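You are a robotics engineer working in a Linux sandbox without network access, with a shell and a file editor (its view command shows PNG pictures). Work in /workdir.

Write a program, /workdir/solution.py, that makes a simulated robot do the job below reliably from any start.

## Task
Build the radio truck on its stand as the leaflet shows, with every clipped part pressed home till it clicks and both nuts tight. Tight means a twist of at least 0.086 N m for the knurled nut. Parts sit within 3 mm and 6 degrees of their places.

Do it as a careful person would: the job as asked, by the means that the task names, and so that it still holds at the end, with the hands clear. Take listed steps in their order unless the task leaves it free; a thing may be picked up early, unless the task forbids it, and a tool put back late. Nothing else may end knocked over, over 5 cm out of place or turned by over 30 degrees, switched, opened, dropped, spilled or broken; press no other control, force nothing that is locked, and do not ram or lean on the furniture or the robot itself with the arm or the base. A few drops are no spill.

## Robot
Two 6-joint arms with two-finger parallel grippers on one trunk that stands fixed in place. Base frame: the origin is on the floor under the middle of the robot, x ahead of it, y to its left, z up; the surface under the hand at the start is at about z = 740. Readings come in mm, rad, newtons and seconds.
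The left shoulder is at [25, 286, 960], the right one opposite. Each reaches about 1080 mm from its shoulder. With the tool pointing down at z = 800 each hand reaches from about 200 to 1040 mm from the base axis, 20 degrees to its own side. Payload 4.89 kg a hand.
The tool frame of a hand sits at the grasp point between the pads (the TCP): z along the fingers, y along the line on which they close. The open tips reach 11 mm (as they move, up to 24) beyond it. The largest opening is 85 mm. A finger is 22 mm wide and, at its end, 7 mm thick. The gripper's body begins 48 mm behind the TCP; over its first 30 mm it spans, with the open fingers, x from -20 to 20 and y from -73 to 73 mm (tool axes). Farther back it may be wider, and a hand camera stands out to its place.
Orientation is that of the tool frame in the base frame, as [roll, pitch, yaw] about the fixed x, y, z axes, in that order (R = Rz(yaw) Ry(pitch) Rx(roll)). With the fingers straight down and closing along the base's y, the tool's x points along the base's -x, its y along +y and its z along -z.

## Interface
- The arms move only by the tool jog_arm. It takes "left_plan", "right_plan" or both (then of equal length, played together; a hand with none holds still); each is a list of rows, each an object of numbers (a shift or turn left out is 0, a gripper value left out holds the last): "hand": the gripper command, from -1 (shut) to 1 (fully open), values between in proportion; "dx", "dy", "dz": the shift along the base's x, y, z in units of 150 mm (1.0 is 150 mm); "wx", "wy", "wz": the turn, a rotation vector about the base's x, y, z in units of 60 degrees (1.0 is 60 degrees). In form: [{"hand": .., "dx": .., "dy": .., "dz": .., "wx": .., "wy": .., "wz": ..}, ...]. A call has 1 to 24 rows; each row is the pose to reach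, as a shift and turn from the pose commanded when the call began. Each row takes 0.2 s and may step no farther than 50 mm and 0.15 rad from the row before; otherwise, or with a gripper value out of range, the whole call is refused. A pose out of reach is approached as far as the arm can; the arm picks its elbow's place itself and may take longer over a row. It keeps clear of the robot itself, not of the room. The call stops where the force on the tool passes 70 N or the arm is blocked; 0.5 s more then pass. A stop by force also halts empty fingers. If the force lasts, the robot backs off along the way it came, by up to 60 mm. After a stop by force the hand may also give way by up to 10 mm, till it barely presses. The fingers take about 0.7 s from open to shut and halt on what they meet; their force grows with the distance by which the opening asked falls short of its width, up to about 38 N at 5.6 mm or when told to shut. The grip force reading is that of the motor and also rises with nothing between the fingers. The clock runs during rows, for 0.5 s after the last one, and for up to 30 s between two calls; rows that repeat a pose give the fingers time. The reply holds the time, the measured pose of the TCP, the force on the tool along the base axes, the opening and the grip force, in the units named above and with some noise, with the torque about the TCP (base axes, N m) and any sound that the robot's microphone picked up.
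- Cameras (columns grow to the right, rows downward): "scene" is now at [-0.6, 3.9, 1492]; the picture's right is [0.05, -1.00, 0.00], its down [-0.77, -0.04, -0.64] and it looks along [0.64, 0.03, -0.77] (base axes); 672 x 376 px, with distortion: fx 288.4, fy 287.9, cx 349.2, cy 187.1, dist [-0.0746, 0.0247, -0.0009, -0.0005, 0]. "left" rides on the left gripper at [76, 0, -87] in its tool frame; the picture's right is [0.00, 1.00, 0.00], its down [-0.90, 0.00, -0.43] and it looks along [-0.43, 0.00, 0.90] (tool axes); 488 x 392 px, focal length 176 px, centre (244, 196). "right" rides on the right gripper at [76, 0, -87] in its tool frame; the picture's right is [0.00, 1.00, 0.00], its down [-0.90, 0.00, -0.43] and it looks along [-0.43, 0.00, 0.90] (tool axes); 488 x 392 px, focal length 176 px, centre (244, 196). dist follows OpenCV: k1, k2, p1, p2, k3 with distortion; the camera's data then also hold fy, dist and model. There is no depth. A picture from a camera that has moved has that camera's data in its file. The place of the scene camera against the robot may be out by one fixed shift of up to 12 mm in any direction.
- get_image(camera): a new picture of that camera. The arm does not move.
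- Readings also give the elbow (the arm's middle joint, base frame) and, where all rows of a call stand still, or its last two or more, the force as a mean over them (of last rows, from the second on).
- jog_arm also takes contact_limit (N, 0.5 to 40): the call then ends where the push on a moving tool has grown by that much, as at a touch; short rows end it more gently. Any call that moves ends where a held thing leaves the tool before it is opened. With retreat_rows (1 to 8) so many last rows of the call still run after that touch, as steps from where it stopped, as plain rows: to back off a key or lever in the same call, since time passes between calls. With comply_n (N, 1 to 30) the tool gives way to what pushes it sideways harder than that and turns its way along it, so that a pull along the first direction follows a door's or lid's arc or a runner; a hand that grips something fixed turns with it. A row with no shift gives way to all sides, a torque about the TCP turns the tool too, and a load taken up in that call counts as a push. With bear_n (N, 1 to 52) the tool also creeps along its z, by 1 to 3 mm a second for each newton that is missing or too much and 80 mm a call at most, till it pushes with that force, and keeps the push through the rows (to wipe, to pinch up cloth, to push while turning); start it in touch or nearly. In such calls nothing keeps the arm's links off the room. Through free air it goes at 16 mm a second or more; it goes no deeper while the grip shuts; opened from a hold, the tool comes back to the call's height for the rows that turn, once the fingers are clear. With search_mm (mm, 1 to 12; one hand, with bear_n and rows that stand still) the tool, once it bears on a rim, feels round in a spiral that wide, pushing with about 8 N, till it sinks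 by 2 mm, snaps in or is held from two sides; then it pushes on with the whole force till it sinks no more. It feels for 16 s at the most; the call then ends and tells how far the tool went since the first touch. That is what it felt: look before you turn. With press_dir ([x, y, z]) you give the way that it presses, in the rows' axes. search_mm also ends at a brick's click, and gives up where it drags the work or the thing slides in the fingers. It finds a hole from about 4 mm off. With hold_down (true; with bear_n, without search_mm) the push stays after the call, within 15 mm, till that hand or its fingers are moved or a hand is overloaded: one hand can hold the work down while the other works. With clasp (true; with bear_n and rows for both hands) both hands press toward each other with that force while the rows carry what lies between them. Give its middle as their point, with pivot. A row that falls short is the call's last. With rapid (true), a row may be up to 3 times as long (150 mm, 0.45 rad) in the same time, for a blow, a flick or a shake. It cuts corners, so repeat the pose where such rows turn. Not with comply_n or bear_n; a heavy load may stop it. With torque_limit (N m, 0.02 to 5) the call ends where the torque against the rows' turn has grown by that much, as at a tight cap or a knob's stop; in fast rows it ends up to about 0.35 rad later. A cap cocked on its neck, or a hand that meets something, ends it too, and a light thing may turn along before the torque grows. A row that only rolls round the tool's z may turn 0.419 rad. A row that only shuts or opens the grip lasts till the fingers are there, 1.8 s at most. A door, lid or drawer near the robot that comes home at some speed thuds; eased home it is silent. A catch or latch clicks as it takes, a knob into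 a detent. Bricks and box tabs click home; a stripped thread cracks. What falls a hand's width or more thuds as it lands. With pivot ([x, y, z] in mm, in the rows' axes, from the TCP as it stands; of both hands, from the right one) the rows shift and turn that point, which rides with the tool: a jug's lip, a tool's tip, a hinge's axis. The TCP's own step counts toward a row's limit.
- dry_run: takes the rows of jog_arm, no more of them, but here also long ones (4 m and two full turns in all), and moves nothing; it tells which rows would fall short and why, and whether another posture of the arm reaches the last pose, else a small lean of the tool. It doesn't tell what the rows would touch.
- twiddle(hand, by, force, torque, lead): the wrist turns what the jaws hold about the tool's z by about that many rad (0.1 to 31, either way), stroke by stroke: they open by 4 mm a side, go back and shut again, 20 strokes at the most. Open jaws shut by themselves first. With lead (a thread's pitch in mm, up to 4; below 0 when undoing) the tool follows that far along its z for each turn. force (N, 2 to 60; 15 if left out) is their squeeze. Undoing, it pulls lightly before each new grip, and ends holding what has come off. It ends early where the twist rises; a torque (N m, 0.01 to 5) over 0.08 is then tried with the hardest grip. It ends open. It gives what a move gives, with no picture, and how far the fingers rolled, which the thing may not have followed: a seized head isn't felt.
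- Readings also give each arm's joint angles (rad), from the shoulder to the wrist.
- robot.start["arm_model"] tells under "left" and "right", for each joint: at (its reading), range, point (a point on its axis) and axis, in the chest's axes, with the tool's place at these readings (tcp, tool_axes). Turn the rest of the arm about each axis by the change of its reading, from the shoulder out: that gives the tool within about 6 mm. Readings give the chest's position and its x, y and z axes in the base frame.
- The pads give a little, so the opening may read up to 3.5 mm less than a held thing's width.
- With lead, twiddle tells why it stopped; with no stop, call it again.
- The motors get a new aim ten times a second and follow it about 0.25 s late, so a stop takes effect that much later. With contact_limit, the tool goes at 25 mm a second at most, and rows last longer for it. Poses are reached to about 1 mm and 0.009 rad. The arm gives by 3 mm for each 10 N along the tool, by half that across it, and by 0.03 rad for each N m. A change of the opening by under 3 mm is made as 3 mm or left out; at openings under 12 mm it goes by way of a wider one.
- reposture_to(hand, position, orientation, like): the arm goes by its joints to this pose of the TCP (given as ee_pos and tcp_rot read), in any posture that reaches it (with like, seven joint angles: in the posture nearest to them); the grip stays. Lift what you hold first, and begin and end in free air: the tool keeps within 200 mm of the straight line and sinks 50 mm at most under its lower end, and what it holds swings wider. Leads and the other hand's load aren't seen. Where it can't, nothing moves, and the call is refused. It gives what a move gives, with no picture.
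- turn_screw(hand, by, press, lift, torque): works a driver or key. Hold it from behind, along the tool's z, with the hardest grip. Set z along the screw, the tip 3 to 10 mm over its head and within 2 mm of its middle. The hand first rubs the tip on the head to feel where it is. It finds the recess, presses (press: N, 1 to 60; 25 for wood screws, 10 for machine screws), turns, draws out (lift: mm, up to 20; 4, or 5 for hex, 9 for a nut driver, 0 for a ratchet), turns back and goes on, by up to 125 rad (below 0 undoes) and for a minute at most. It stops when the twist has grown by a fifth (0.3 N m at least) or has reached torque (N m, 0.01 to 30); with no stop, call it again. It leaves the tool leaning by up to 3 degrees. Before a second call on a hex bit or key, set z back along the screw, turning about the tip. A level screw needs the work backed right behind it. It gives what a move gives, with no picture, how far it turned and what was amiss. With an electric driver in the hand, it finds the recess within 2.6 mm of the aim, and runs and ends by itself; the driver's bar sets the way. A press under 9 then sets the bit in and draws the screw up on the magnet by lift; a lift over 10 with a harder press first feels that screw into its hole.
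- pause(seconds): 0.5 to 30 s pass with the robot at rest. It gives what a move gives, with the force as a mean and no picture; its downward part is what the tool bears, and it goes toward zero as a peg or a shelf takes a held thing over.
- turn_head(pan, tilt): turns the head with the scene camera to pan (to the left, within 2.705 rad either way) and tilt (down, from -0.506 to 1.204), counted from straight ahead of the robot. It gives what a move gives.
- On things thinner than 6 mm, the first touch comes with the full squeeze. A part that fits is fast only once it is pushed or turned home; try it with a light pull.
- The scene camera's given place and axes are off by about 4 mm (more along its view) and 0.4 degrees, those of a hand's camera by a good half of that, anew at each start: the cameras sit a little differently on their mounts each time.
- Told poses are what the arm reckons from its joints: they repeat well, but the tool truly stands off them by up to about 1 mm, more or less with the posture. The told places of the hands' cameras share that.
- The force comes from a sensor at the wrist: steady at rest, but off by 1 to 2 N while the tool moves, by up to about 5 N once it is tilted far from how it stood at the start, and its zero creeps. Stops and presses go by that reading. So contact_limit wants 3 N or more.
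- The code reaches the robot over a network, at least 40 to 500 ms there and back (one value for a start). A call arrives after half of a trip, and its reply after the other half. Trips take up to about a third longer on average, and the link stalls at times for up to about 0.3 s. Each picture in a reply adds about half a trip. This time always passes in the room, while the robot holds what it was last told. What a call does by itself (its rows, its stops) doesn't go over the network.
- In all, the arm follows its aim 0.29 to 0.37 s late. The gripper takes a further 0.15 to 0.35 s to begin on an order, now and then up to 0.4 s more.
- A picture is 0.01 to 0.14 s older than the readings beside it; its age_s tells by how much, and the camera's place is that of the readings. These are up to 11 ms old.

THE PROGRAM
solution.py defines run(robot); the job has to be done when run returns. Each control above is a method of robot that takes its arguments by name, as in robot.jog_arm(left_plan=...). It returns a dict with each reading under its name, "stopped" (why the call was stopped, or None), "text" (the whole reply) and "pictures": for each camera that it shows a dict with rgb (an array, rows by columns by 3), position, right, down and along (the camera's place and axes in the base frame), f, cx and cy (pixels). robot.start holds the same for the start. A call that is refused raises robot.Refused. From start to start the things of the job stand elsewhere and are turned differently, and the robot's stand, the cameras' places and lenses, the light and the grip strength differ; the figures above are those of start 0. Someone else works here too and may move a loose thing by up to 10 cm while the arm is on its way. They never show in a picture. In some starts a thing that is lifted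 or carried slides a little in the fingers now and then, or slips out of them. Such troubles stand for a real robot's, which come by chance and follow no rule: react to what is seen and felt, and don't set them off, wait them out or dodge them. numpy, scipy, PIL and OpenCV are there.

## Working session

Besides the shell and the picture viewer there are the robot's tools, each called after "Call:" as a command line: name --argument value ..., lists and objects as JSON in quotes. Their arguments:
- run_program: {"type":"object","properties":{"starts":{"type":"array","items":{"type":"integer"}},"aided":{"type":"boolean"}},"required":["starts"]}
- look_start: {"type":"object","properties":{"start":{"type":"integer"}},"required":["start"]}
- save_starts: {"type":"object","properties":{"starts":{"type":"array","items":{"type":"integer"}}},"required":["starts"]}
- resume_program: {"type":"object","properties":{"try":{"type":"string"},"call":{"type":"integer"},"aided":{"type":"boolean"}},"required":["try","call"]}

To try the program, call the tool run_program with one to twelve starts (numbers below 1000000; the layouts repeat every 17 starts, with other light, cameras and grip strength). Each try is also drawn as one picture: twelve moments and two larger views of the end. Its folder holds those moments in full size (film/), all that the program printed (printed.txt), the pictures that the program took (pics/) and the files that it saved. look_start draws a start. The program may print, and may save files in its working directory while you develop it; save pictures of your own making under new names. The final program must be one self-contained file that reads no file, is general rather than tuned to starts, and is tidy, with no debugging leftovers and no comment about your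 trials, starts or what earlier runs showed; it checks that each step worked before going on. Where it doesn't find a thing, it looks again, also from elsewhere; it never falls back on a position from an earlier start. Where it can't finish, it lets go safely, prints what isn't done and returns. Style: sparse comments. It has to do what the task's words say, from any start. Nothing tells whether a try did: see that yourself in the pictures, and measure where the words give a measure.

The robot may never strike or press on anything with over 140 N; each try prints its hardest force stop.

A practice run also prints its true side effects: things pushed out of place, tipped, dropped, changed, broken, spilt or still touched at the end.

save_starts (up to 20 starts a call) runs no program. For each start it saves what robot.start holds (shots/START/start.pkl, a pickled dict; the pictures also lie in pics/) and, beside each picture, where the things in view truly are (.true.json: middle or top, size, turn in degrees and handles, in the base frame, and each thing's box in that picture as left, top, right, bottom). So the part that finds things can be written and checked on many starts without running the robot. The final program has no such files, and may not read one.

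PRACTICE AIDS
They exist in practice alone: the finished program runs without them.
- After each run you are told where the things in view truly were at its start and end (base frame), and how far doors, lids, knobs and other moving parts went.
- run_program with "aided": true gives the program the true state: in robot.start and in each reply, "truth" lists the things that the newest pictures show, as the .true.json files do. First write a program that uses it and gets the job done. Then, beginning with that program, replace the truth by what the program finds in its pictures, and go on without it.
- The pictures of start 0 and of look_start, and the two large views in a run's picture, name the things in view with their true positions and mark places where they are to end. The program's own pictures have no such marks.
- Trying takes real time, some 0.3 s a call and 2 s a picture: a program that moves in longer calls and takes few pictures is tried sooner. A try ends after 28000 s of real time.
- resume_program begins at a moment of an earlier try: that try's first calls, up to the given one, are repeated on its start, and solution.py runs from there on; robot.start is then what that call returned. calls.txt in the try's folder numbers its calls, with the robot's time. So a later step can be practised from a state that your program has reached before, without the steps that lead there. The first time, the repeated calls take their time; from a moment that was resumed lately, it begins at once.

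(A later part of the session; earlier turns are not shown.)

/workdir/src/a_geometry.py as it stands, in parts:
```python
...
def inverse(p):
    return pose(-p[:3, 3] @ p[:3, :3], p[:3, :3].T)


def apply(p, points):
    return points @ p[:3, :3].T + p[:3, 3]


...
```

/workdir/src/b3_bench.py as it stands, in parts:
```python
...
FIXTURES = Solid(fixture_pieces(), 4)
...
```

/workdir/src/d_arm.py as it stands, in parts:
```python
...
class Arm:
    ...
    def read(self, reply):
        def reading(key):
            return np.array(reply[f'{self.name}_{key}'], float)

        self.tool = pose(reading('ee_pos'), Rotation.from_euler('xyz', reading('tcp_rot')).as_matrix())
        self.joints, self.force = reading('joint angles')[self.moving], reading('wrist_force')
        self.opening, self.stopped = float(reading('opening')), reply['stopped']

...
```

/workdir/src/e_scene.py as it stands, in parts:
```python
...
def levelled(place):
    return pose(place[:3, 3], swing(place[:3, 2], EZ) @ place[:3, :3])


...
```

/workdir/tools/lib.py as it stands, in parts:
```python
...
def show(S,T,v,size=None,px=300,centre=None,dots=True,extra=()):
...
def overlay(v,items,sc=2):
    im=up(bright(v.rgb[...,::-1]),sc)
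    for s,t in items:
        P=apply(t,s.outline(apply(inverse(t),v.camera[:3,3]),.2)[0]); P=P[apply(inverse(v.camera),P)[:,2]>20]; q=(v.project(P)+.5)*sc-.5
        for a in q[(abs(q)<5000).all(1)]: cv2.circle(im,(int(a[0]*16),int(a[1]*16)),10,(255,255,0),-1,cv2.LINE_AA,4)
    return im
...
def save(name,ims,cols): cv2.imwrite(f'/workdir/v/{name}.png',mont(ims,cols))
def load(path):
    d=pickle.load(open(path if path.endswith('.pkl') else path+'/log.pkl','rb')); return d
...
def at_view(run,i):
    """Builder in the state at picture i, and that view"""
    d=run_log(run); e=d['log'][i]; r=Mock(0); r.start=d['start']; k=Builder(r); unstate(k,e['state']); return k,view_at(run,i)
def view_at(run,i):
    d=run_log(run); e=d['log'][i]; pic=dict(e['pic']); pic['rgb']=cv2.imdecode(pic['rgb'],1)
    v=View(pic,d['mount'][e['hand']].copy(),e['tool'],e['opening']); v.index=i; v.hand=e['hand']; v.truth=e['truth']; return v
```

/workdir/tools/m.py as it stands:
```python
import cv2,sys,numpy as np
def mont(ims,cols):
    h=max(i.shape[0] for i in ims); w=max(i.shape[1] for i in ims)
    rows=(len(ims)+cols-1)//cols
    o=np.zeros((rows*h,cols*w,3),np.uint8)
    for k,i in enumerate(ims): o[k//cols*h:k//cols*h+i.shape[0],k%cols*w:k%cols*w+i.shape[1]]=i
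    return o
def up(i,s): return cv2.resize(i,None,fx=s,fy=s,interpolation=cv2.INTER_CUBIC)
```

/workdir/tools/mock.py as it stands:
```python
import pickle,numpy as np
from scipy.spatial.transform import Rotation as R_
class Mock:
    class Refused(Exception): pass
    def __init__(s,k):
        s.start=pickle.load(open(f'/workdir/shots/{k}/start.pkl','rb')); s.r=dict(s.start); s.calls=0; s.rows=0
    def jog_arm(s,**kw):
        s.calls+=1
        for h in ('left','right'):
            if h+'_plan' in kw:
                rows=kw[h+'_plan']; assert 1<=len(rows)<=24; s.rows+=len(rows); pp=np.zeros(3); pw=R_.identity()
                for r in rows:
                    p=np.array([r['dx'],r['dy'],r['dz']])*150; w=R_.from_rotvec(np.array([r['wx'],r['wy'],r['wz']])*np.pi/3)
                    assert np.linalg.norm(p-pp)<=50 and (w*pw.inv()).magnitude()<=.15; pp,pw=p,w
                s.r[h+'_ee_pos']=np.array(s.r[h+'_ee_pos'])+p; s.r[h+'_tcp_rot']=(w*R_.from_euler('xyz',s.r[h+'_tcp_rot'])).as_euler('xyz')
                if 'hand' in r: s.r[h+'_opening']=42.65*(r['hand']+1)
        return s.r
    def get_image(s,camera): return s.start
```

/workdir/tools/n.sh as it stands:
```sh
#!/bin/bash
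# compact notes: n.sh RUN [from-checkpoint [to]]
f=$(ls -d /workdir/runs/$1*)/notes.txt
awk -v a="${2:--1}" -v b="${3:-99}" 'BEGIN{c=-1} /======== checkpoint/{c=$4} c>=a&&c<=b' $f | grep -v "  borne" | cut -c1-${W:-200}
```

```bash
cd /workdir; cat tools/lib.py; cat dev/rec.py dev/full.py; cat tools/build.py
```

```text
import sys,pickle,glob,time,os; sys.path.insert(0,'/workdir/tools')
from m import *
for f in sorted(glob.glob('/workdir/src/[a-y]*.py')): exec(compile(open(f).read(),f,'exec'))
def note(*a): pass
np.set_printoptions(precision=2,suppress=True,linewidth=170)
def P6(p,yaw=0,pitch=0,roll=0): return pose(p,Rotation.from_euler('xyz',[roll,pitch,yaw],True).as_matrix())
def fmt(T): return f"{T[:3,3].round(1)} {Rotation.from_matrix(T[:3,:3]).as_euler('xyz',True).round(1)}"
def bright(im): return np.clip(255*(im/255*240/max(30,np.percentile(im,99)))**.7,0,255).astype(np.uint8)
def show(S,T,v,size=None,px=300,centre=None,dots=True,extra=()):
    size=size or S.radius*2.4; c=apply(T,S.middle if centre is None else np.array(centre,float)); o=v.camera[:3,3]; d=c-o; r=np.linalg.norm(d); d/=r
    ex=unit(np.cross(d,EZ)); ey=np.cross(d,ex)
    uu,vv=np.meshgrid(np.arange(px),np.arange(px))
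    m=v.project(c+(ex*(uu[...,None]-px/2)+ey*(vv[...,None]-px/2))*size/px).astype(np.float32)
    im=bright(cv2.remap(v.rgb[...,::-1],m,None,cv2.INTER_CUBIC))
    for (s,t),col in zip(([(S,T)] if dots else [])+list(extra),[(255,255,0)]+[(255,0,255)]*30):
        P=apply(t,s.outline(apply(inverse(t),o),.2)[0])-o
        q=np.c_[P@ex,P@ey]/(P@d)[:,None]*r*px/size+px/2
        for a in q[(abs(q)<5000).all(1)]: cv2.circle(im,(int(a[0]*16),int(a[1]*16)),16,col,-1,cv2.LINE_AA,4)
    return im
def overlay(v,items,sc=2):
    im=up(bright(v.rgb[...,::-1]),sc)
    for s,t in items:
        P=apply(t,s.outline(apply(inverse(t),v.camera[:3,3]),.2)[0]); P=P[apply(inverse(v.camera),P)[:,2]>20]; q=(v.project(P)+.5)*sc-.5
        for a in q[(abs(q)<5000).all(1)]: cv2.circle(im,(int(a[0]*16),int(a[1]*16)),10,(255,255,0),-1,cv2.LINE_AA,4)
    return im
def tool_of(s,h): return pose(s[h+'_ee_pos'],Rotation.from_euler('xyz',s[h+'_tcp_rot']).as_matrix())
def save(name,ims,cols): cv2.imwrite(f'/workdir/v/{name}.png',mont(ims,cols))
def load(path):
    d=pickle.load(open(path if path.endswith('.pkl') else path+'/log.pkl','rb')); return d
def views_of(d,idx,mounts):
    out=[]
    for i in idx:
        e=d['log'][i]; v=View(e['pic'],mounts[e['hand']],e['tool'],e['opening']); v.index=i; out.append(v)
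    return out
def ortho(views,T,xr,yr,z,sc=6,grid=10):
    X,Y=np.meshgrid(np.arange(xr[0],xr[1],1/sc),np.arange(yr[1],yr[0],-1/sc)); P=apply(T,np.stack([X,Y,np.full_like(X,z)],-1))
    tot=0;w=1e-6
    for v in views:
        q=v.project(P).astype(np.float32); im=cv2.remap(v.rgb[...,::-1].astype(np.float32),q,None,cv2.INTER_CUBIC); f=cv2.remap(v.free,q,None,cv2.INTER_NEAREST)[...,None]*(100/np.linalg.norm(P-v.camera[:3,3],axis=-1,keepdims=True))**3
        tot=tot+np.log(im.clip(0)+10)*f; w=w+f
    im=tot/w; im=im-cv2.GaussianBlur(im,(0,0),15*sc).mean(2,keepdims=True); im=np.clip(140+170*im,0,255).astype(np.uint8)
    for x in range(-(-xr[0]//grid)*grid,xr[1],grid):
        cv2.putText(im,str(x),(int((x-xr[0])*sc)-8,10),0,.35,(0,0,255),1)
        for y in range(-(-yr[0]//grid)*grid,yr[1],grid): cv2.circle(im,(int((x-xr[0])*sc),int((yr[1]-y)*sc)),1,(0,0,255),-1)
    for y in range(-(-yr[0]//grid)*grid,yr[1],grid): cv2.putText(im,str(y),(0,int((yr[1]-y)*sc)+3),0,.35,(0,0,255),1)
    return im
exec(open('/workdir/dev/rec.py').read().replace("NOTES = open('notes.txt', 'w')","").split("class Proxy")[0].replace("def note","def _note"))
exec('def _t'+open('/workdir/dev/rec.py').read().split('def _t')[1])
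from mock import Mock
@functools.cache
def run_log(run): return load(glob.glob(f'/workdir/runs/{run}')[0])
def at_view(run,i):
    """Builder in the state at picture i, and that view"""
    d=run_log(run); e=d['log'][i]; r=Mock(0); r.start=d['start']; k=Builder(r); unstate(k,e['state']); return k,view_at(run,i)
def view_at(run,i):
    d=run_log(run); e=d['log'][i]; pic=dict(e['pic']); pic['rgb']=cv2.imdecode(pic['rgb'],1)
    v=View(pic,d['mount'][e['hand']].copy(),e['tool'],e['opening']); v.index=i; v.hand=e['hand']; v.truth=e['truth']; return v

import warnings; warnings.simplefilter('ignore', UserWarning)
import pickle, time, traceback, os, json, copy
np.set_printoptions(precision=1, suppress=True, linewidth=170)
LOG = []
NOTES = open('notes.txt', 'w')
def fmt(T): return f"{T[:3,3].round(1)} {Rotation.from_matrix(T[:3,:3]).as_euler('xyz',True).round(1)}"
def note(*a): print(f'[{COUNT[0]}]', *[' '.join(str(x).split()).replace('[ ', '[') for x in a], file=NOTES, flush=True)
COUNT = [0]
class Proxy:
    def __init__(self, robot): self.r = robot; self.start = robot.start; self.Refused = robot.Refused
    def __getattr__(self, name):
        f = getattr(self.r, name)
        def call(**kw):
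            reply = f(**kw); COUNT[0] += 1; self.last = reply
            extra = {k: v for k, v in kw.items() if not k.endswith('_plan') and k not in ('camera', 'press_dir', 'hand')}
            lines = [l for l in reply['text'].split('\n') if l and not l.startswith(('left', 'right', 'time', 'chest', 'head', 'stopped', 'truth', 'hardest press', 'stops so far'))]
            if name == 'get_image': lines = [l for l in lines if 'heard' in l]
            why = (reply['stopped'] or '').replace('the force on the tool changed by as much as was asked','').split('; the comm')[0][:200]
            if why.startswith('stopped in row') and why.endswith('hand): '): why = ''
            if why or lines: note('   >', name, extra, why, '|', ' '.join(lines)[:300])
            return reply
        return call
_plain_look = Arm.look
def _look(self):
    view = _plain_look(self); reply = self.robot.last
    view.index = len(LOG)
    pic = dict(reply['pictures'][self.name]); pic['rgb'] = cv2.imencode('.png', np.asarray(pic['rgb']))[1]
    LOG.append(dict(hand=self.name, pic=pic, tool=self.tool, opening=self.opening, truth=reply.get('truth'), joints=self.joints, call=COUNT[0], state=state(K[0]) if K[0].scene else None))
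    return view
Arm.look = _look
K = [None]
def _t(t): return (t.kind, t.place.copy(), t.examined)
def _u(t): x = Thing(t[0], t[1]); x.examined = t[2]; return x
def state(k):
    sc = k.scene
    return dict(call=COUNT[0], truck=sc.truck, room=sc.room, table=sc.table, walls=sc.walls.pieces, loose=[_t(t) for t in sc.loose], fitted=[_t(t) for t in sc.fitted], mistaken=[_t(t) for t in sc.mistaken],
                arms=[{f: copy.copy(getattr(a, f)) for f in ('mount', 'aim', 'tool', 'joints', 'opening')} for a in k.arms], loads=[a.load and (_t(a.load.thing), a.load.held, a.load.width) for a in k.arms])
def unstate(k, st):
    sc = k.scene = Scene(st['truck']); sc.room, sc.table, sc.walls = st['room'], st['table'], Solid(st['walls'], 40)
    sc.loose, sc.fitted, sc.mistaken = ([_u(t) for t in st[key]] for key in ('loose', 'fitted', 'mistaken'))
    for a, f, l in zip(k.arms, st['arms'], st['loads']): a.__dict__.update(f); a.load = l and Load(_u(l[0]), l[1], l[2])
def dump(k):
    pickle.dump(dict(log=LOG, mount={a.name: a.mount for a in k.arms}, start={key: v for key, v in k.arms[0].robot.start.items() if key != 'pictures'}), open('log.pkl', 'wb'))
def checkpoint(k, name):
    st = dict(state(k), start={key: v for key, v in k.arms[0].robot.start.items() if key != 'pictures'})
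    pickle.dump(st, open(f'cp_{name}.pkl', 'wb')); note('======== checkpoint', name, STEPS[name].kind if name in range(len(STEPS)) else '', f'cpu {time.process_time():.0f}')
def restore(robot, path):
    st = pickle.load(open(path, 'rb')); COUNT[0] = st['call']
    robot.start = st['start']; k = K[0] = Builder(robot); unstate(k, st)
    return k
def run(robot):
    robot = Proxy(robot); k = K[0] = Builder(robot)
    try: k.build()
    except Exception: note('!! END', traceback.format_exc()[-700:]); print('stopped at', k.scene and len(k.scene.fitted))
    finally: dump(k)
import sys,glob
parts=[open(f).read() for f in sorted(glob.glob('/workdir/src/[a-y]*.py'))]
if len(sys.argv)>1: parts+=[open('/workdir/dev/rec.py').read()]+[open(f'/workdir/dev/{n}.py').read() for n in sys.argv[1:]]
else: parts.append(open('/workdir/src/z_run.py').read())
open('/workdir/solution.py','w').write(''.join(parts))
compile(''.join(parts),'solution.py','exec')
```

```bash
cd /workdir; cat > /tmp/a.py <<'E'
exec(open('/workdir/tools/lib.py').read())
ims=[]
for i in (151,153,154,158):
    k,v=at_view('030_start112',i)
    ims.append(overlay(v,[(t.solid,t.place) for t in k.scene.loose]+[(FIXTURES,levelled(k.scene.truck))],2)[100:700,150:850])
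save('a',ims,2)
print([ (t['name'] if 'name' in t else t) for t in v.truth][:20] if v.truth else None)
E
OMP_NUM_THREADS=1 python /tmp/a.py | cut -c1-600; grep -n "^49[2-5]" runs/030_start112/calls.txt | cut -c1-300
```

```text
['geared axle', 'plain axle', 'battery pack', 'battery strap', 'truck body', 'truck motor', 'axle keeper', 'axle keeper', 'steering servo', 'receiver', 'knurled nut', 'bumper', 'bumper', 'post stopper', 'post stopper', 'spoiler']
492:492 1290.4 s get_image
493:493 1291.6 s jog_arm
494:494 1293.8 s jog_arm
495:495 1294.7 s jog_arm
```

View /workdir/v/a.png

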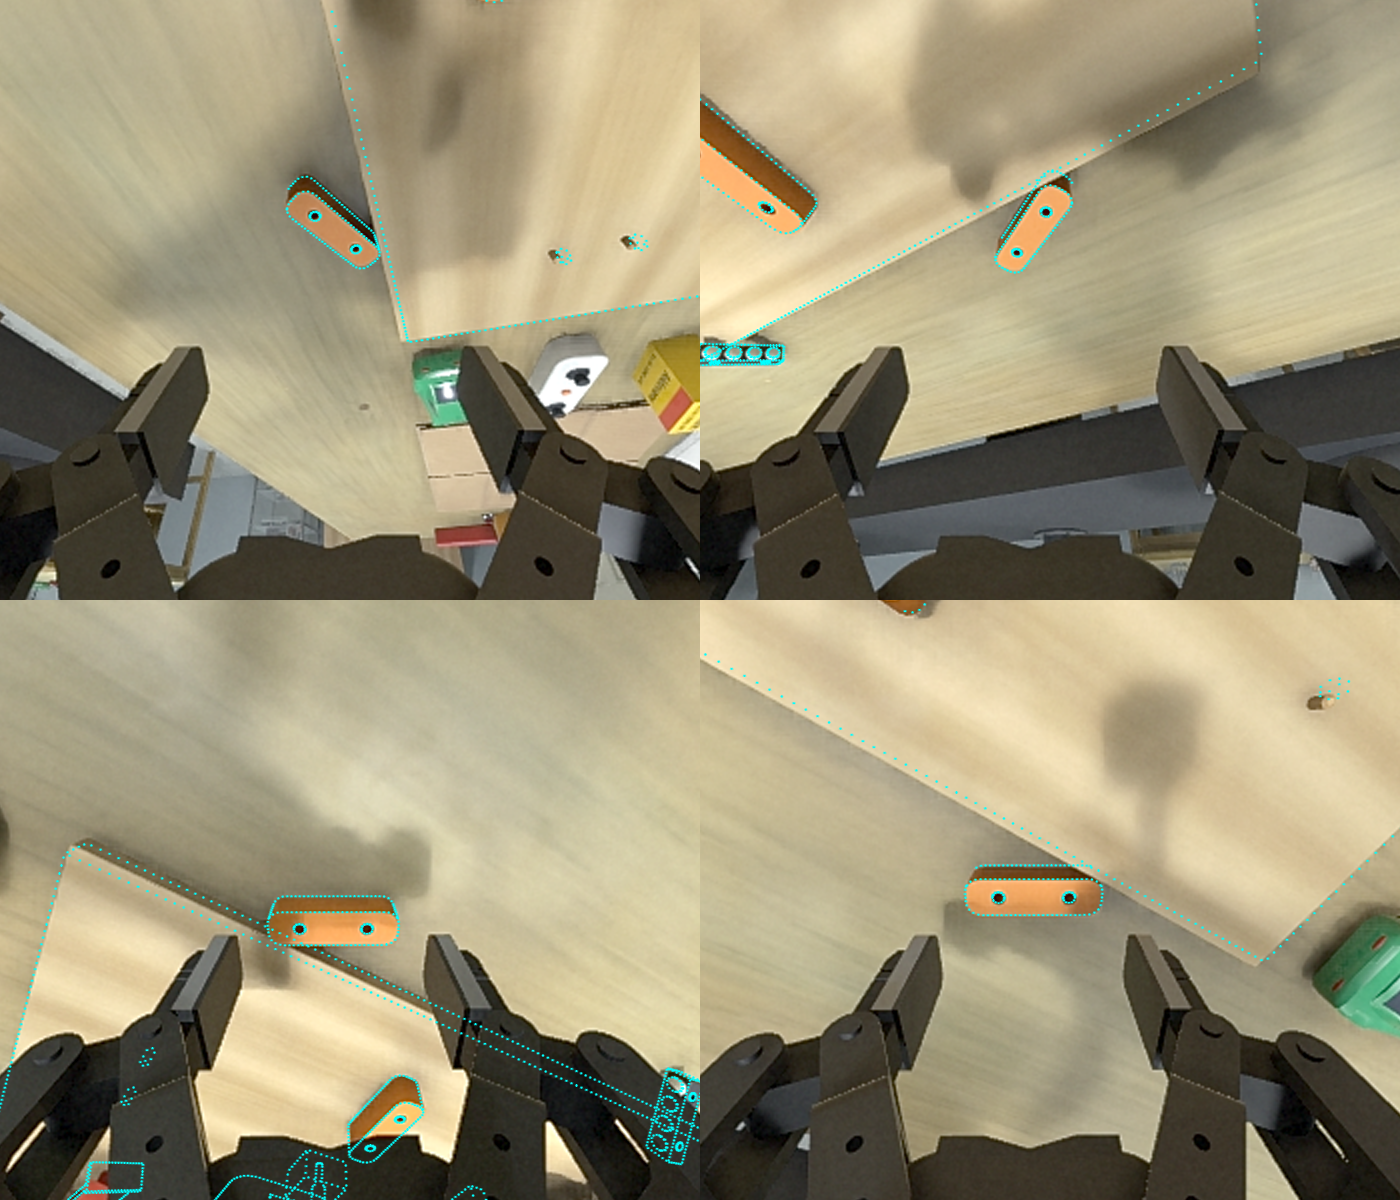

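```bash
cd /workdir; cat src/b1_models.py src/b2_gripper.py
```

```text
# ---------------------------------------------------------------- the kit; x to the truck's front, y to its left

BOTH = (-1, 1)
THIN = 0.15


def sided(span, side):
    return side * span[0], side * span[1]


def post(x, y, profile, colour=GREY):
    return rod('z', (x, y), profile, colour, 12)


def spot(x, y, z, radius, colour):
    return tube('z', (x, y), (z - THIN, z + THIN), radius, colour, 12)


def brackets(x, y, half_x, half_y, arm, height):
    pieces = []
    for end in BOTH:
        pieces.append(box(np.add(x, sided((half_x, half_x + 2), end)), (y - half_y - 2, y + half_y + 2), (0, height), GREY))
        pieces += [box(np.add(x, sided((half_x - arm, half_x), end)), np.add(y, sided((half_y, half_y + 2), side)), (0, height), GREY) for side in BOTH]
    return pieces


def chassis_pieces():
    pieces = [slab(138, 34, 10, (-2.6, 0), GREY), hull([(x, y, z) for x, y in ((110, -7), (110, 7), (118.5, 0)) for z in (0, THIN)], WHITE)]
    for side in BOTH:
        pieces.append(box((-76, 73), sided((31.4, 34), side), (0, 10.6), GREY))
        for x in (-88, 85):
            pieces.append(box((x - 3.3, x + 3.3), sided((24, 34), side), (0, 11.4), GREY))
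            pieces += [hull([(x + end * (7.65 + a * (4.35 - cut)), side * (29 + b * (5 - cut)), z)
                             for a in BOTH for b in BOTH for z, cut in ((0, 0), (25.5, 0), (27.5, 1.1))], GREY) for end in BOTH]
        pieces += [post(129 * end, 15 * side, [(0, 2.3), (9, 2.3)]) for end in BOTH]
    pieces += brackets(-8, 0, 31.6, 16.6, 14, 5) + brackets(55, 15, 13.6, 8.7, 6, 3) + brackets(55, -15.7, 12.1, 6.6, 5, 4)
    for x in (-106, 104):
        pieces += [post(x, 0, [(0, 4), (42, 4)]), post(x, 0, [(42, 2.5), (53, 2.5)])]
    for x in (-47, 31):
        pieces += [post(x, 0, [(0, 4), (18, 4)]), post(x, 0, [(18, 1.8), (33, 1.8)], ANY)]
    return pieces


def axle_pieces(outer, geared):
    pieces = [tube('y', (0, 0), (-35, 35), 2.8, ANY, 12), tube('y', (0, 0), (-12, 12), 4.8, BLACK, 12)]
    for side in BOTH:
        pieces += [rod('y', (0, 0), [(side * 39.3, 27), (side * 42, 29.6), (side * (outer - 3), 29.6), (side * outer, 27)], BLACK, 24),
                   tube('y', (0, 0), sided((39.1, outer + THIN), side), 18, ANY),
                   tube('y', (0, 0), sided((34.4, 39), side), 4.3, BLACK, 12)]
    if geared:
        pieces.append(tube('y', (0, 0), (15, 21), 13, WHITE))
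    return pieces


def motor_pieces():
    return [rod('y', (0, 0), [(-15.5, 12), (9.5, 12), (11, 10.5)], METAL), tube('y', (0, 0), (-20.5, -15.5), 12, RED),
            tube('y', (0, 0), (-21, -20.5), 11.5, ANY), tube('y', (0, 0), (11, 15), 1.2, ANY, 8), tube('y', (0, 0), (15, 21), 8.5, YELLOW)]


def keeper_pieces():
    pieces = [box(11.5, 34.5, (0, 2.5), BLUE), box(5, 16, (2.5, 11.5), BLUE)]
    for side in BOTH:
        pieces += [box(7, sided((32, 34.5), side), (-7, 0), BLUE), box(3, sided((24, 32), side), (-11.5, 0), BLUE)]
    return pieces


def servo_pieces():
    return [box(11.5, 6, (-15, 7), PURPLE), tube('z', (5.5, 0), (7, 11), 5.5, PURPLE), tube('z', (5.5, 0), (11, 13), 2.3, WHITE, 12),
            box((-8, 9), 2, (13, 14.7), WHITE)]


def receiver_pieces():
    return [box(13, 8, 8, GREEN)] + [box((x - 1, x + 1), 5.5, (8, 8 + THIN), HOLE) for x in (-8, -4, 4, 8)]


def battery_pieces():
    return [box(31, 16, 9, BLUE), box(27.5, 13, (9, 9 + THIN), WHITE)]


def strap_pieces():
    return [slab(46, 7, 5, (0, 3), BLACK), box(16, 3.5, (3, 13), BLACK)] + [spot(39 * side, 0, z, 2.5, ANY) for side in BOTH for z in (0, 3)]


def nut_pieces():
    return [tube('z', (0, 0), (-6.3, 6.3), 7.8, RED)] + [spot(0, 0, 6.3 * side, 2.4, HOLE) for side in BOTH]


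def bumper_pieces():
    return [slab(8.5, 29, 6, (-8, 8), ORANGE)] + [spot(0, 15 * side, 8 * end, 2.6, HOLE) for side in BOTH for end in BOTH]


def body_pieces():
    def pane(points, out):
        return hull([np.add(p, lift * np.array(out)) for p in points for lift in (-1, 0.3)], BLACK)

    cab = [(x, side * 28, z) for side in BOTH for x, z in ((-36, 0), (46, 0), (-32, 29), (22, 29))]
    pieces = [slab(118, 38, 14, (-24.5, 0), YELLOW), hull(cab, YELLOW), box((52, 92), 13, (0, 1.5), YELLOW),
              pane([(x, side * 26, z) for side in BOTH for x, z in ((42.5, 4.2), (24, 26.6))], (0.77, 0, 0.64)),
              box((118, 118.3), 13, (-17, -5), BLACK), post(66, 27, [(0, 4.5), (10, 4.5)], BLACK)]
    pieces += [spot(x, 0, 0, 2.9, BLACK) for x in (-106, 104)]
    for side in BOTH:
        pieces += [post(-76, 18 * side, [(0, 2), (7, 2)], YELLOW), post(4, 15 * side, [(29, 2), (36, 2)], YELLOW),
                   pane([(x, side * 28, z) for x, z in ((-24, 5), (38, 5), (20, 25), (-24, 25))], (0, side, 0)),
                   box(100, sided((38, 38.2), side), (-11, -8), BLACK)]
    return pieces


def spoiler_pieces():
    pieces = [box(15, 44, (22, 25), RED), box((-15, -13), 44, (25, 31), RED)]
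    for side in BOTH:
        pieces += [box(17, sided((44, 46), side), (19, 34), RED), post(0, 18 * side, [(0, 5), (22, 5)], RED)]
    return pieces


def lamp_bar_pieces():
    return [box(5.5, 25, 6, BLACK)] + [tube('x', (y, 0), (5.5, 6.5), 4, WHITE, 12) for y in (-18, -6, 6, 18)] + [
        spot(0, 15 * side, 6 * end, 2.4, HOLE) for side in BOTH for end in BOTH]


def stopper_pieces():
    return [rod('z', (0, 0), [(-6.7, 7), (5.2, 7), (6.7, 5.5)], BLACK), spot(0, 0, -6.7, 2.8, HOLE)]


def aerial_pieces():
    return [post(0, 0, [(0, 2), (13, 2)], BLACK), post(0, 0, [(13, 4.1), (29, 4.1)], BLACK), post(0, 0, [(29, 1.6), (118.5, 1.6)], WHITE),
            post(0, 0, [(118.5, 2.5), (125, 2.5)], RED)]


SOLIDS = {
    'chassis': Solid(chassis_pieces(), 3),
    'geared axle': Solid(axle_pieces(64, True), 3),
    'plain axle': Solid(axle_pieces(58, False), 3),
    'motor': Solid(motor_pieces()), 'keeper': Solid(keeper_pieces()), 'servo': Solid(servo_pieces()), 'receiver': Solid(receiver_pieces()),
    'battery': Solid(battery_pieces()), 'strap': Solid(strap_pieces()), 'nut': Solid(nut_pieces()), 'bumper': Solid(bumper_pieces()),
    'body': Solid(body_pieces(), 3), 'spoiler': Solid(spoiler_pieces()), 'lamp bar': Solid(lamp_bar_pieces()), 'stopper': Solid(stopper_pieces()), 'aerial': Solid(aerial_pieces()),
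}


# ---------------------------------------------------------------- the gripper, in the tool frame

def finger_tip(opening):
    return np.sqrt(57.5 ** 2 - (opening / 2 - 5.65) ** 2) - 33


@functools.cache
def gripper(opening):
    def link(half_x, joints, side):
        ring = np.radians(np.arange(22.5, 360, 45))
        return hull([(x, side * (y + 6.3 * np.cos(a)), z + 6.3 * np.sin(a)) for x in (-half_x, half_x) for y, z in joints for a in ring], BLACK)

    pad, tip = opening / 2, finger_tip(opening)
    swung = 0.51 - np.arcsin((pad - 5.65) / 57.5)
    inner, outer, crank = (pad + 7.5, tip - 44.5), (pad + 25.5, tip - 51), (30.6 + 32 * np.cos(swung), -83.5 + 32 * np.sin(swung))
    pieces = []
    for side in BOTH:
        pieces += [box(11, sided((pad, pad + 7), side), (tip - 37.5, tip), BLACK),
                   hull([(x, side * (pad + y), tip - z) for x in (-7, 7) for y, z in ((7, 6), (13, 9), (14.5, 44), (7, 44))], BLACK),
                   link(13.5, (inner, outer), side), link(17, (inner, (13.2, -77.5)), side), link(16, (outer, crank), side)]
    pieces += [hull([(a * x, b * y, z) for a in BOTH for b in BOTH for x, y, z in ((13, 21, -48), (18, 38, -66), (20, 42, -100))], BLACK),
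               tube('z', (0, 0), (-200, -95), 40, BLACK, 12), box((-57, -36), 17, (-123, -84), BLACK),
               hull([(x, y, z) for y in (-16, 16) for x, z in ((38, -125), (38, -112), (62, -90), (90, -77), (100, -98), (70, -112))], BLACK)]
    return Solid(pieces, 6)


PADS = Solid([box((-11.3, 10.7), sided((42.6, 49.6), side), (-26.5, 10), BLACK) for side in BOTH], 1)
```

```bash
cd /workdir; cat src/c_vision.py
```

```text
# ---------------------------------------------------------------- pictures

# Mean, spread and correlations of log red/green, log green/blue and log brightness, counted from those of the wood.
PALETTE = {
    WOOD: ((0.01, -0.01, -0.05), (0.04, 0.05, 0.25), (0.38, -0.14, -0.18)),
    BLACK: ((-0.12, -0.3, -0.71), (0.05, 0.09, 0.36), (0.73, -0.4, -0.41)),
    GREY: ((-0.15, -0.34, 0.02), (0.05, 0.08, 0.41), (0.75, 0, 0)),
    WHITE: ((-0.13, -0.27, 0.37), (0.04, 0.09, 0.32), (0.71, -0.38, -0.39)),
    RED: ((0.75, -0.14, -0.39), (0.22, 0.15, 0.45), (0.45, -0.62, -0.72)),
    ORANGE: ((0.4, 0.4, -0.22), (0.08, 0.16, 0.39), (0.76, -0.65, -0.62)),
    YELLOW: ((0.07, 0.7, -0.21), (0.06, 0.36, 0.38), (0.46, -0.57, -0.12)),
    GREEN: ((-0.6, 0.18, -0.5), (0.18, 0.13, 0.4), (0, -0.31, -0.71)),
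    BLUE: ((-0.56, -0.71, -0.16), (0.16, 0.16, 0.33), (0.77, 0, -0.09)),
    PURPLE: ((0.15, -0.9, -0.14), (0.08, 0.2, 0.33), (-0.59, -0.31, -0.28)),
}
FULL = 100
CAMERA = shift(76, 0, -87) @ turn(EZ, 90) @ turn(EX, -25.5)


def sample(image, pixels):
    flat = pixels.astype(np.float32).reshape(-1, 2)
    padded = np.resize(flat, (-(-len(flat) // 1024), 1024, 2))
    values = cv2.remap(image, padded, None, cv2.INTER_LINEAR)
    return values.reshape((-1,) + image.shape[2:])[:len(flat)].reshape(pixels.shape[:-1] + image.shape[2:])


class View:
    """A picture of a hand's camera. The mount is that camera's error of place, shared by all its views."""

    def __init__(self, picture, mount, tool, opening):
        axes = Rotation.from_matrix(np.stack([picture['right'], picture['down'], picture['along']], 1)).as_matrix()
        self.told = pose(tool[:3, 3], axes @ CAMERA[:3, :3].T) @ CAMERA
        self.mount, self.tool = mount, tool
        self.focal, self.centre = picture['f'], np.array([picture['cx'], picture['cy']]) - 0.5
        self.rgb = np.asarray(picture['rgb'])
        covered = np.zeros(self.rgb.shape[:2], np.uint8)
        for points, _ in gripper(round(opening)).pieces[:-3]:
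            shape = cv2.convexHull((self.project(apply(tool, points)).clip(-999, 999) * 16).astype(np.int32))
            cv2.fillConvexPoly(covered, shape, 1, shift=4)
        covered[[0, -1]] = covered[:, [0, -1]] = 1
        self.free = 1 - cv2.dilate(covered, np.ones((3, 3), np.uint8))

    @property
    def camera(self):
        return self.told @ nudged(np.eye(4), self.mount)

    def tones(self):
        return cv2.GaussianBlur(np.sqrt(self.rgb.astype(np.float32) + 6), (0, 0), 0.6)

    def pixels(self, local):
        return self.centre + self.focal * local[..., :2] / np.maximum(local[..., 2:], 1e-3)

    def project(self, points):
        return self.pixels(apply(inverse(self.camera), points))

    def cells(self, pixels):
        height, width = self.free.shape
        return (pixels[..., 1] + 0.5).clip(0, height - 1).astype(int) * width + (pixels[..., 0] + 0.5).clip(0, width - 1).astype(int)

    def sees(self, points):
        return self.free.ravel()[self.cells(self.project(points))] > 0

    def evidence(self):
        """For each colour and pixel: from -FULL (surely another colour) to FULL (surely this one); 0 where hidden."""
        shades = self.shades()
        odds = np.zeros((len(PALETTE), shades.shape[1]), np.float32)
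        for colour, (mean, spread, (a, b, c)) in PALETTE.items():
            root = np.linalg.inv(np.linalg.cholesky(np.outer(spread, spread) * [[1, a, b], [a, 1, c], [b, c, 1]])).astype(np.float32)
            squares = ((root @ (shades - np.float32(mean)[:, None])) ** 2).sum(0)
            odds[colour] = (1 + squares / 8) ** -5.5 * np.prod(root.diagonal())
        rest = odds[WOOD] + 0.01 * odds[1:].sum(0) + 0.1
        evidence = (odds - rest) / (odds + rest)
        evidence[BLACK] = 2 * odds[BLACK] / (odds[BLACK] + rest + 0.1 * odds[WHITE]) - 1
        return (np.vstack([evidence, evidence[GREY].clip(-0.3), 0 * rest, 0 * rest]) * self.free.ravel() * FULL).astype(np.int8)

    def shades(self):
        """The colour's tints against the wood of the whole picture, its brightness against the wood close by."""
        logs = np.log(cv2.GaussianBlur(self.rgb.astype(np.float32), (0, 0), 0.7) + 8).transpose(2, 0, 1)
        shades = np.stack([logs[0] - logs[1], logs[1] - logs[2], logs.mean(0)])
        wooden = (abs(shades[0] - 0.15) < 0.2) & (abs(shades[1] - 0.4) < 0.25) & (shades[2] > 3.6) & (self.free > 0)
        shades -= np.float32(np.median(shades[:, wooden], axis=1) if wooden.sum() > 500 else (0.14, 0.35, 4.8))[:, None, None]
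        wooden = ((abs(shades[0]) < 0.1) & (abs(shades[1]) < 0.13) & (self.free > 0)).astype(np.float32)
        sums = cv2.resize(np.dstack([wooden * shades[2], wooden]), None, fx=1 / 8, fy=1 / 8, interpolation=cv2.INTER_AREA)
        sums = cv2.GaussianBlur(sums, (0, 0), 1.2) + 0.05 * cv2.GaussianBlur(sums, (0, 0), 5)
        shades[2] -= cv2.resize(sums[..., 0] / (sums[..., 1] + 1e-3), self.free.shape[::-1])
        return shades.reshape(3, -1)

    def draw(self, solid, place, margin=0):
        """The pixels round a solid, and the colour that it gives each of them (-1: none)."""
        relative = inverse(place) @ self.camera
        corners = self.project(apply(place, solid.corners))
        low = np.floor(corners.min(0) - margin).clip(0, self.free.shape[::-1]).astype(int)
        high = np.ceil(corners.max(0) + margin + 1).clip(0, self.free.shape[::-1]).astype(int)
        pixels = np.stack(np.meshgrid(np.arange(low[0], high[0]), np.arange(low[1], high[1])), -1)
        rays = np.c_[(pixels.reshape(-1, 2) - self.centre) / self.focal, np.ones(pixels.size // 2)]
        _, face = solid.cast(relative[:3, 3], rays @ relative[:3, :3].T)
        return self.cells(pixels), np.where(face < 0, -1, solid.colours[face]).reshape(pixels.shape[:2])

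    def explain(self, solid, place):
        """Takes a known thing out of the colour evidence."""
        cells, colours = self.draw(solid, place, 2)
        if cells.size:
            matched = (colours >= 0) & (self.evidence[colours, cells] > -FULL / 2)
            self.evidence[:, cells[cv2.dilate(matched.astype(np.uint8), np.ones((3, 3), np.uint8)) > 0]] = 0


def nearest_views(views, point, count):
    seeing = [view for view in views if view.sees(point + 12 * np.array([EX, -EX, EY, -EY])).all()]
    return sorted(seeing, key=lambda view: np.linalg.norm(view.camera[:3, 3] - point))[:count]


# ---------------------------------------------------------------- finding a pose by its colours

def likeness(solid, axes, places, views, count):
    """For many poses at once: the area (mm2) that has the right colour less the area that has not."""
    points, normals, colours = (values[:count] for values in solid.skin[:3])
    total = np.zeros(len(axes))
    for view in views:
        camera = view.camera
        turned = (camera[:3, :3].T @ axes).astype(np.float32)
        moved = ((places - camera[:3, 3]) @ camera[:3, :3]).astype(np.float32)
        local = points @ turned.transpose(0, 2, 1) + moved[:, None]
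        facing = -np.einsum('hij,hi->hj', turned, moved) @ normals.T - (normals * points).sum(1)
        matches = view.evidence[colours, view.cells(view.pixels(local))]
        total += (facing.clip(0) * matches).sum(1) / np.linalg.norm(moved, axis=1)
    return total * solid.skin[3] / (len(points) * FULL * len(views))


def settle(solid, axes, places, floor):
    """Lowers or raises the poses till they rest on the floor."""
    points = solid.skin[0][:120] @ axes.transpose(0, 2, 1) + places[:, None]
    return places + np.outer((floor(points) - points[..., 2]).max(1), EZ)


def climb(solid, axes, places, views, spread, floor=None, rounds=10):
    """Improves each pose by random steps that shrink; the spread gives their first size (mm, rad)."""
    tries = 48
    for size in np.geomspace(1, 0.2, rounds):
        steps = RANDOM.normal(size=(len(axes), tries, 6)) * spread * size
        steps[:, 0] = 0
        turned = rotation(steps[..., 3:].reshape(-1, 3)) @ axes.repeat(tries, 0)
        moved = (places + axes @ solid.middle).repeat(tries, 0) + steps[..., :3].reshape(-1, 3) - turned @ solid.middle
        scores = likeness(solid, turned, settle(solid, turned, moved, floor) if floor else moved, views, 160).reshape(-1, tries)
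        step = np.take_along_axis(steps, np.argsort(-scores, 1)[:, :5, None], 1).mean(1)
        middles, axes = places + axes @ solid.middle + step[:, :3], rotation(step[:, 3:]) @ axes
        places = middles - axes @ solid.middle
        places = settle(solid, axes, places, floor) if floor else places
    return axes, places, likeness(solid, axes, places, views, 500)


def search(solid, colour, ups, point, views, floor, tries=500, lean=1.0):
    """The best pose for each side that may lie upward, of a solid that covers this point; best first."""
    flat = np.array([swing(up, EZ) for up in ups]).repeat(tries, 0)
    axes = rotation(RANDOM.normal(size=(len(flat), 3)) * (0.12, 0.12, 0) * lean) @ rotation(np.outer(RANDOM.uniform(0, 2 * np.pi, len(flat)), EZ)) @ flat
    anchors = RANDOM.choice(solid.skin[0][solid.skin[2] == colour], len(flat))
    anchors += RANDOM.uniform(size=(len(flat), 1)) ** 2 * (solid.middle - anchors)
    places = settle(solid, axes, point - np.einsum('hij,hj->hi', axes, anchors), floor)
    scores = likeness(solid, axes, places, views, 60).reshape(len(ups), tries)
    seeds = (np.argsort(-scores, 1)[:, :2] + tries * np.arange(len(ups))[:, None]).ravel()
    stride, twist = 1 + solid.radius / 20, min(0.25, 0.05 + 4 / solid.radius)
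    axes, places, scores = climb(solid, axes[seeds], places[seeds], views, (stride, stride, 0, twist * lean, twist * lean, twist), floor)
    return [(scores[i], pose(places[i], axes[i])) for i in np.argsort(-scores)]


def blobs(colour, grid, views, size, count, allowed=True):
    """The points of a grid (3 mm) where the views agree most on a patch of this colour and size."""
    total, weight = np.zeros(grid.shape[:2], np.float32), np.full(grid.shape[:2], 0.2, np.float32)
    for view in views:
        local = apply(inverse(view.camera), grid).astype(np.float32)
        cells = view.cells(view.pixels(local))
        nearness = view.free.ravel()[cells] * (9e4 / (local ** 2).sum(-1)).clip(0, 2) ** 2
        total, weight = total + nearness * view.evidence[colour, cells] / FULL, weight + nearness
    agreed = (total / weight + 0.5).clip(0)
    agreed = (cv2.GaussianBlur(agreed, (0, 0), size / 9) - 0.8 * cv2.GaussianBlur(agreed, (0, 0), size / 3)) * allowed
    width = 2 * int(size / 3) + 1
    peaks = np.argwhere((agreed == cv2.dilate(agreed, np.ones((width, width), np.uint8))) & (agreed > 0.08))
    return [grid[i, j] for i, j in sorted(peaks, key=lambda peak: -agreed[tuple(peak)])[:count]]


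def agreement(solid, place, views):
    """The shares of a solid's picture that match in colour, and of its rim that wrongly have its main colour."""
    inside, outside = [], []
    for view in views:
        cells, colours = view.draw(solid, place, 4)
        if (colours >= 0).any():
            shown = (view.free.ravel()[cells] > 0)
            away = cv2.distanceTransform((colours < 0).astype(np.uint8), cv2.DIST_L2, 3)
            inside.append(view.evidence[colours, cells][shown & (colours >= 0) & (colours < ANY)])
            outside.append(view.evidence[np.bincount(colours[colours >= 0]).argmax(), cells][shown & (away > 1.5) & (away < 4)])
    inside, outside = np.concatenate(inside + [[0]]), np.concatenate(outside + [[0]])
    return float(inside.mean() / FULL), float(outside.clip(0).mean() / FULL)


def holes_seen(solid, place, views):
    """From -1 to 1: whether the holes and slots that should show are darker than the face round them."""
    total = 0.0
    for view in views:
        cells, colours = view.draw(solid, place)
        holes = (colours == HOLE) & (view.free.ravel()[cells] > 0)
        if holes.any():
            around = (cv2.dilate(holes.astype(np.uint8), np.ones((5, 5), np.uint8)) > 0) & (colours >= 0) & ~holes
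            shades = np.log(view.tones.reshape(-1, 3)[cells]).mean(2) * 2
            contrast = shades[around].mean() - shades[holes].mean() if around.any() else 0.05
            total += min(holes.sum() / 10, 1) * np.clip(contrast / 0.05 - 1, -1, 1)
    return total / len(views)


# ---------------------------------------------------------------- refining a pose by its edges

Edges = collections.namedtuple('Edges', 'points local slope offset weight length strength')
Fit = collections.namedtuple('Fit', 'place support length')


def find_edges(solid, place, view, reach, screens=()):
    """Looks across each edge of the solid, within reach pixels, for the edge in the picture."""
    relative = inverse(view.camera) @ place
    points, across, length, _ = solid.outline(inverse(relative)[:3, 3], 0.3)
    local = apply(relative, points)
    pixels = view.pixels(local)
    normal = (view.pixels(apply(relative, points + across * 0.1)) - pixels) / 0.1
    length, normal = np.minimum(length * np.linalg.norm(normal, axis=1) / 3, 1), unit(normal)
    shown = local[:, 2] > 20
    for side in (-reach, 0, reach) if solid is not PADS else ():
        shown &= view.free.ravel()[view.cells(pixels + side * normal)] > 0
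    for screen, screen_place in screens:
        eye = apply(inverse(screen_place), view.camera[:3, 3])
        shown[shown] = screen.cast(eye, apply(inverse(screen_place) @ place, points[shown]) - eye)[0] > 0.99
    if shown.sum() < 3:
        return None
    points, local, pixels, normal, length = (values[shown] for values in (points, local, pixels, normal, length))
    steps = np.arange(-reach - 1, reach + 1.01, 0.5)
    lines = pixels[:, None] + normal[:, None] * steps[:, None]
    profile = sum(sample(view.tones, lines + normal[:, None, ::-1] * (side, -side)) for side in (-0.8, 0, 0.8)) / 3
    contrast, steps = np.linalg.norm(profile[:, 2:] - profile[:, :-2], axis=2), steps[1:-1]
    peaks = (contrast[:, 1:-1] >= contrast[:, 2:]) & (contrast[:, 1:-1] > contrast[:, :-2])
    rows, common, width = np.arange(len(points)), np.zeros(len(points)), min(reach, 3)
    if reach > width:
        # From far off, the edges first vote on a shift that they have in common.
        shifts = np.array([(u, v) for u in steps for v in steps if np.hypot(u, v) <= reach - 1])
        votes = length @ np.sqrt(contrast)[rows[:, None], np.rint(2 * (normal @ shifts.T - steps[0])).astype(int)]
        common, width = normal @ shifts[votes.argmax()], 2
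    best = (peaks * contrast[:, 1:-1] * np.exp(-((steps[1:-1] - common[:, None]) / width) ** 2)).argmax(1)
    before, peak, after = (contrast[rows, best + k] for k in range(3))
    strength = peaks[rows, best] * np.minimum(peak / 1.2, 1) ** 2
    offset = (steps[best + 1] + 0.25 * (before - after) / np.minimum(before - 2 * peak + after, -1e-6)) * peaks[rows, best]
    slope = np.c_[normal, -(normal * local[:, :2]).sum(1) / local[:, 2]] * view.focal / local[:, 2:]
    return Edges(points, local, slope, offset, strength * length / (1 + (3 * (offset - common) / width) ** 2), length, strength)


def refine(solid, place, views, spread=(20, 20, 20, 0.5, 0.5, 0.5), reaches=(4, 3, 3, 2, 2, 1.5), screens=(), calibrate=False,
           expected=None, frame=np.eye(3)):
    """The pose that lays the solid's edges on those in the views, and the share of them that then coincide, and their length.

    The spread tells how far (mm, rad; along the frame's axes) it may lie from the expected pose. To calibrate
    is to fit the mount of the views' camera as well, helped by the open fingers.
    """
    expected = place if expected is None else expected
    axes = np.kron(np.eye(2), frame)
    prior = np.zeros((12, 12))
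    prior[:6, :6] = axes @ np.diag(np.array(spread, float) ** -2) @ axes.T
    prior[6:, 6:] = np.diag(np.repeat((3, 0.008) if calibrate else (1e-6, 1e-6), 3) ** -2)
    for reach in reaches:
        matrix, vector = prior.copy(), -prior @ np.r_[difference(place, expected), views[0].mount * calibrate]
        found = [(view, edges) for view in views if (edges := find_edges(solid, place, view, reach, screens))]
        for view, edges in found:
            slope = edges.slope @ view.camera[:3, :3].T
            rows = np.c_[slope, np.cross(edges.points @ place[:3, :3].T, slope), -edges.slope, -np.cross(edges.local, edges.slope)]
            normal, pull = (rows.T * edges.weight) @ rows, (rows.T * edges.weight) @ edges.offset
            # Each view may itself be out of place by a fraction of a millimetre.
            give = normal[:, :3] @ np.linalg.inv(normal[:3, :3] + np.eye(3) / 0.25 ** 2)
            matrix, vector = matrix + normal - give @ normal[:3], vector + pull - give @ pull[:3]
        for view in views if calibrate else ():
            edges = find_edges(PADS, view.told @ inverse(CAMERA), view, reach)
            rows = -np.c_[edges.slope, np.cross(edges.local, edges.slope)]
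            matrix[6:, 6:] += (rows.T * edges.weight) @ rows / len(views)
            vector[6:] += (rows.T * edges.weight) @ edges.offset / len(views)
        step = np.linalg.solve(matrix, vector)
        place = nudged(place, step[:6])
        views[0].mount += step[6:] * calibrate
    length = sum(edges.length.sum() for _, edges in found) + 1e-6
    return Fit(place, sum(edges.length * np.sqrt(edges.strength) @ np.exp(-edges.offset ** 2) for _, edges in found) / length, length)
```

```bash
cd /workdir; cat > /tmp/a.py <<'E'
exec(open('/workdir/tools/lib.py').read())
ims=[]
for i in (165,166,167,169,170,171,172,173,190,191,192,193):
    k,v=at_view('030_start107',i)
    ts=[t for t in k.scene.loose if t.kind=='stopper']
    k2,_=at_view('030_start107',i+ {165:3,166:2,167:1,169:3,170:2,171:1,190:3,191:2,192:1}.get(i,0))
    t=min([t for t in k2.scene.loose if t.kind=='stopper'],key=lambda t:np.linalg.norm(apply(inverse(k.scene.room),t.middle)[:2]-(227,90)))
    T=t.place if i!=173 else v.tool@k.arms[1].load.held
    ims.append(show(t.solid,T,v,60,250))
save('a',ims,6)
print([t for t in view_at('030_start107',170).truth if 'stopper' in t['name']])
E
OMP_NUM_THREADS=1 python /tmp/a.py | cut -c1-900; W=190 tools/n.sh 030_start102 | grep -B22 -A6 "NO SNAP"
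```

```text
[{'name': 'post stopper', 'centre': [841.0, -44.0, 761.0], 'size': [14.0, 14.0, 14.0], 'yaw': -176.0, 'tilt': 0, 'foot_top_z': [754.0, 767.0]}, {'name': 'post stopper', 'centre': [822.0, -139.0, 761.0], 'size': [14.0, 14.0, 14.0], 'yaw': -172.0, 'tilt': 87, 'foot_top_z': [751.0, 770.0]}]
[673] put [239.8 -54.4 -16.2] [0. 0. 60.] [-0.7 0.3 -0.9] [-0.6 0.4 0.8]
[682] examine lamp bar [193, 194, 195] [238.5 -57.1 -21.1] [0. -0. 59.6] s0.79 m0.51 moved 5.6
[682] -- mount lamp bar right [0. 0. 18.1] [180. 0. 180.] 50 2.7
[684] hover 196 [0.4 -0.2 0. 0. -0. 0. ] s0.82 l87 [0.6 0. ]
[687] gripped 50.0 50 [0.4 0. -0.5] [-0.1 0.6 0.2]
[690] held 197 lamp bar [-0. 0. -0.1 -0.1 -1.4 0.1] s0.80 l86 [0.1 0. ] first 0.00
[690] truck [0.1 -0.3 0.1 0. 0. -0. ] s0.57 l587
[692] touch [0. -0.5 0.5] [0.6 1.2 0.2]
[693] borne [0.1 -0.4 0.5] [-0.7 0.5 6. ]
[694] borne 11 [5.1 0.2 97. ] [-180. -1.5 -179.9] [-1.5 -0.3 10.4]
[695] borne 14 [4.9 0.3 96.8] [-180. -1.5 -179.9] [-2.2 -0.3 14. ]
[696] borne 17 [4.9 0.4 96.8] [-180. -1.7 -179.9] [-2.6 -1.4 16.8]
[697] borne 20 [4.9 0.6 96.7] [-180. -1.8 -179.9] [-3.5 -2.2 20.6]
[703] fingertips [0.3 -0. -0. ] [-0.4 0.6 0.6]
[704] borne 12 [4. 0.5 109.2] [-179.9 0.3 -30.2] [-2.1 -0.9 12.2]
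[705] borne 16 [4. 0.6 109.2] [-179.9 0.3 -30.2] [-2.9 -1.5 16.7]
[706] borne 20 [4. 0.3 109.1] [-179.8 0.4 -30.2] [-1.3 -1.3 18.5]
[707] borne 24 [4. 0.4 109.1] [-179.8 0.4 -30.2] [-2.8 -2.5 24.9]
[708] borne 28 [3.9 0.8 109.1] [-179.9 0.3 -30.2] [-4.4 -3.1 26.9]
[709] borne 32 [3.8 1.1 109. ] [-179.8 0.3 -30.2] [-5. -3.9 31. ]
[710] borne 36 [3.8 0.8 109. ] [-179.7 0.4 -30.2] [-4.3 -3.8 34.8]
[711] borne 40 [3.8 0.8 109. ] [-179.7 0.4 -30.2] [-5.2 -4.4 38.8]
[713] !! NO SNAP
[714] seated 198 [0.2 1. -0.1 2.5 0.3 -0.1] s0.73 l102 []
[714] ======== checkpoint 18 spoiler cpu 194
[720] examine spoiler [199, 200, 201] [324.7 -15.8 -27.1] [-0. 0. -157.] s0.69 m0.87 moved 0.2
[720] -- mount spoiler right [0. 0. 39.7] [180. 0. 90.] 30 2.8
[722] hover 202 [0.1 0.1 -0.1 -0. 0. -0.1] s0.81 l182 [0.9 0. ]
[725] gripped 29.9 30 [0.1 -0. -0.1] [-0.1 0.3 -0.1]
```

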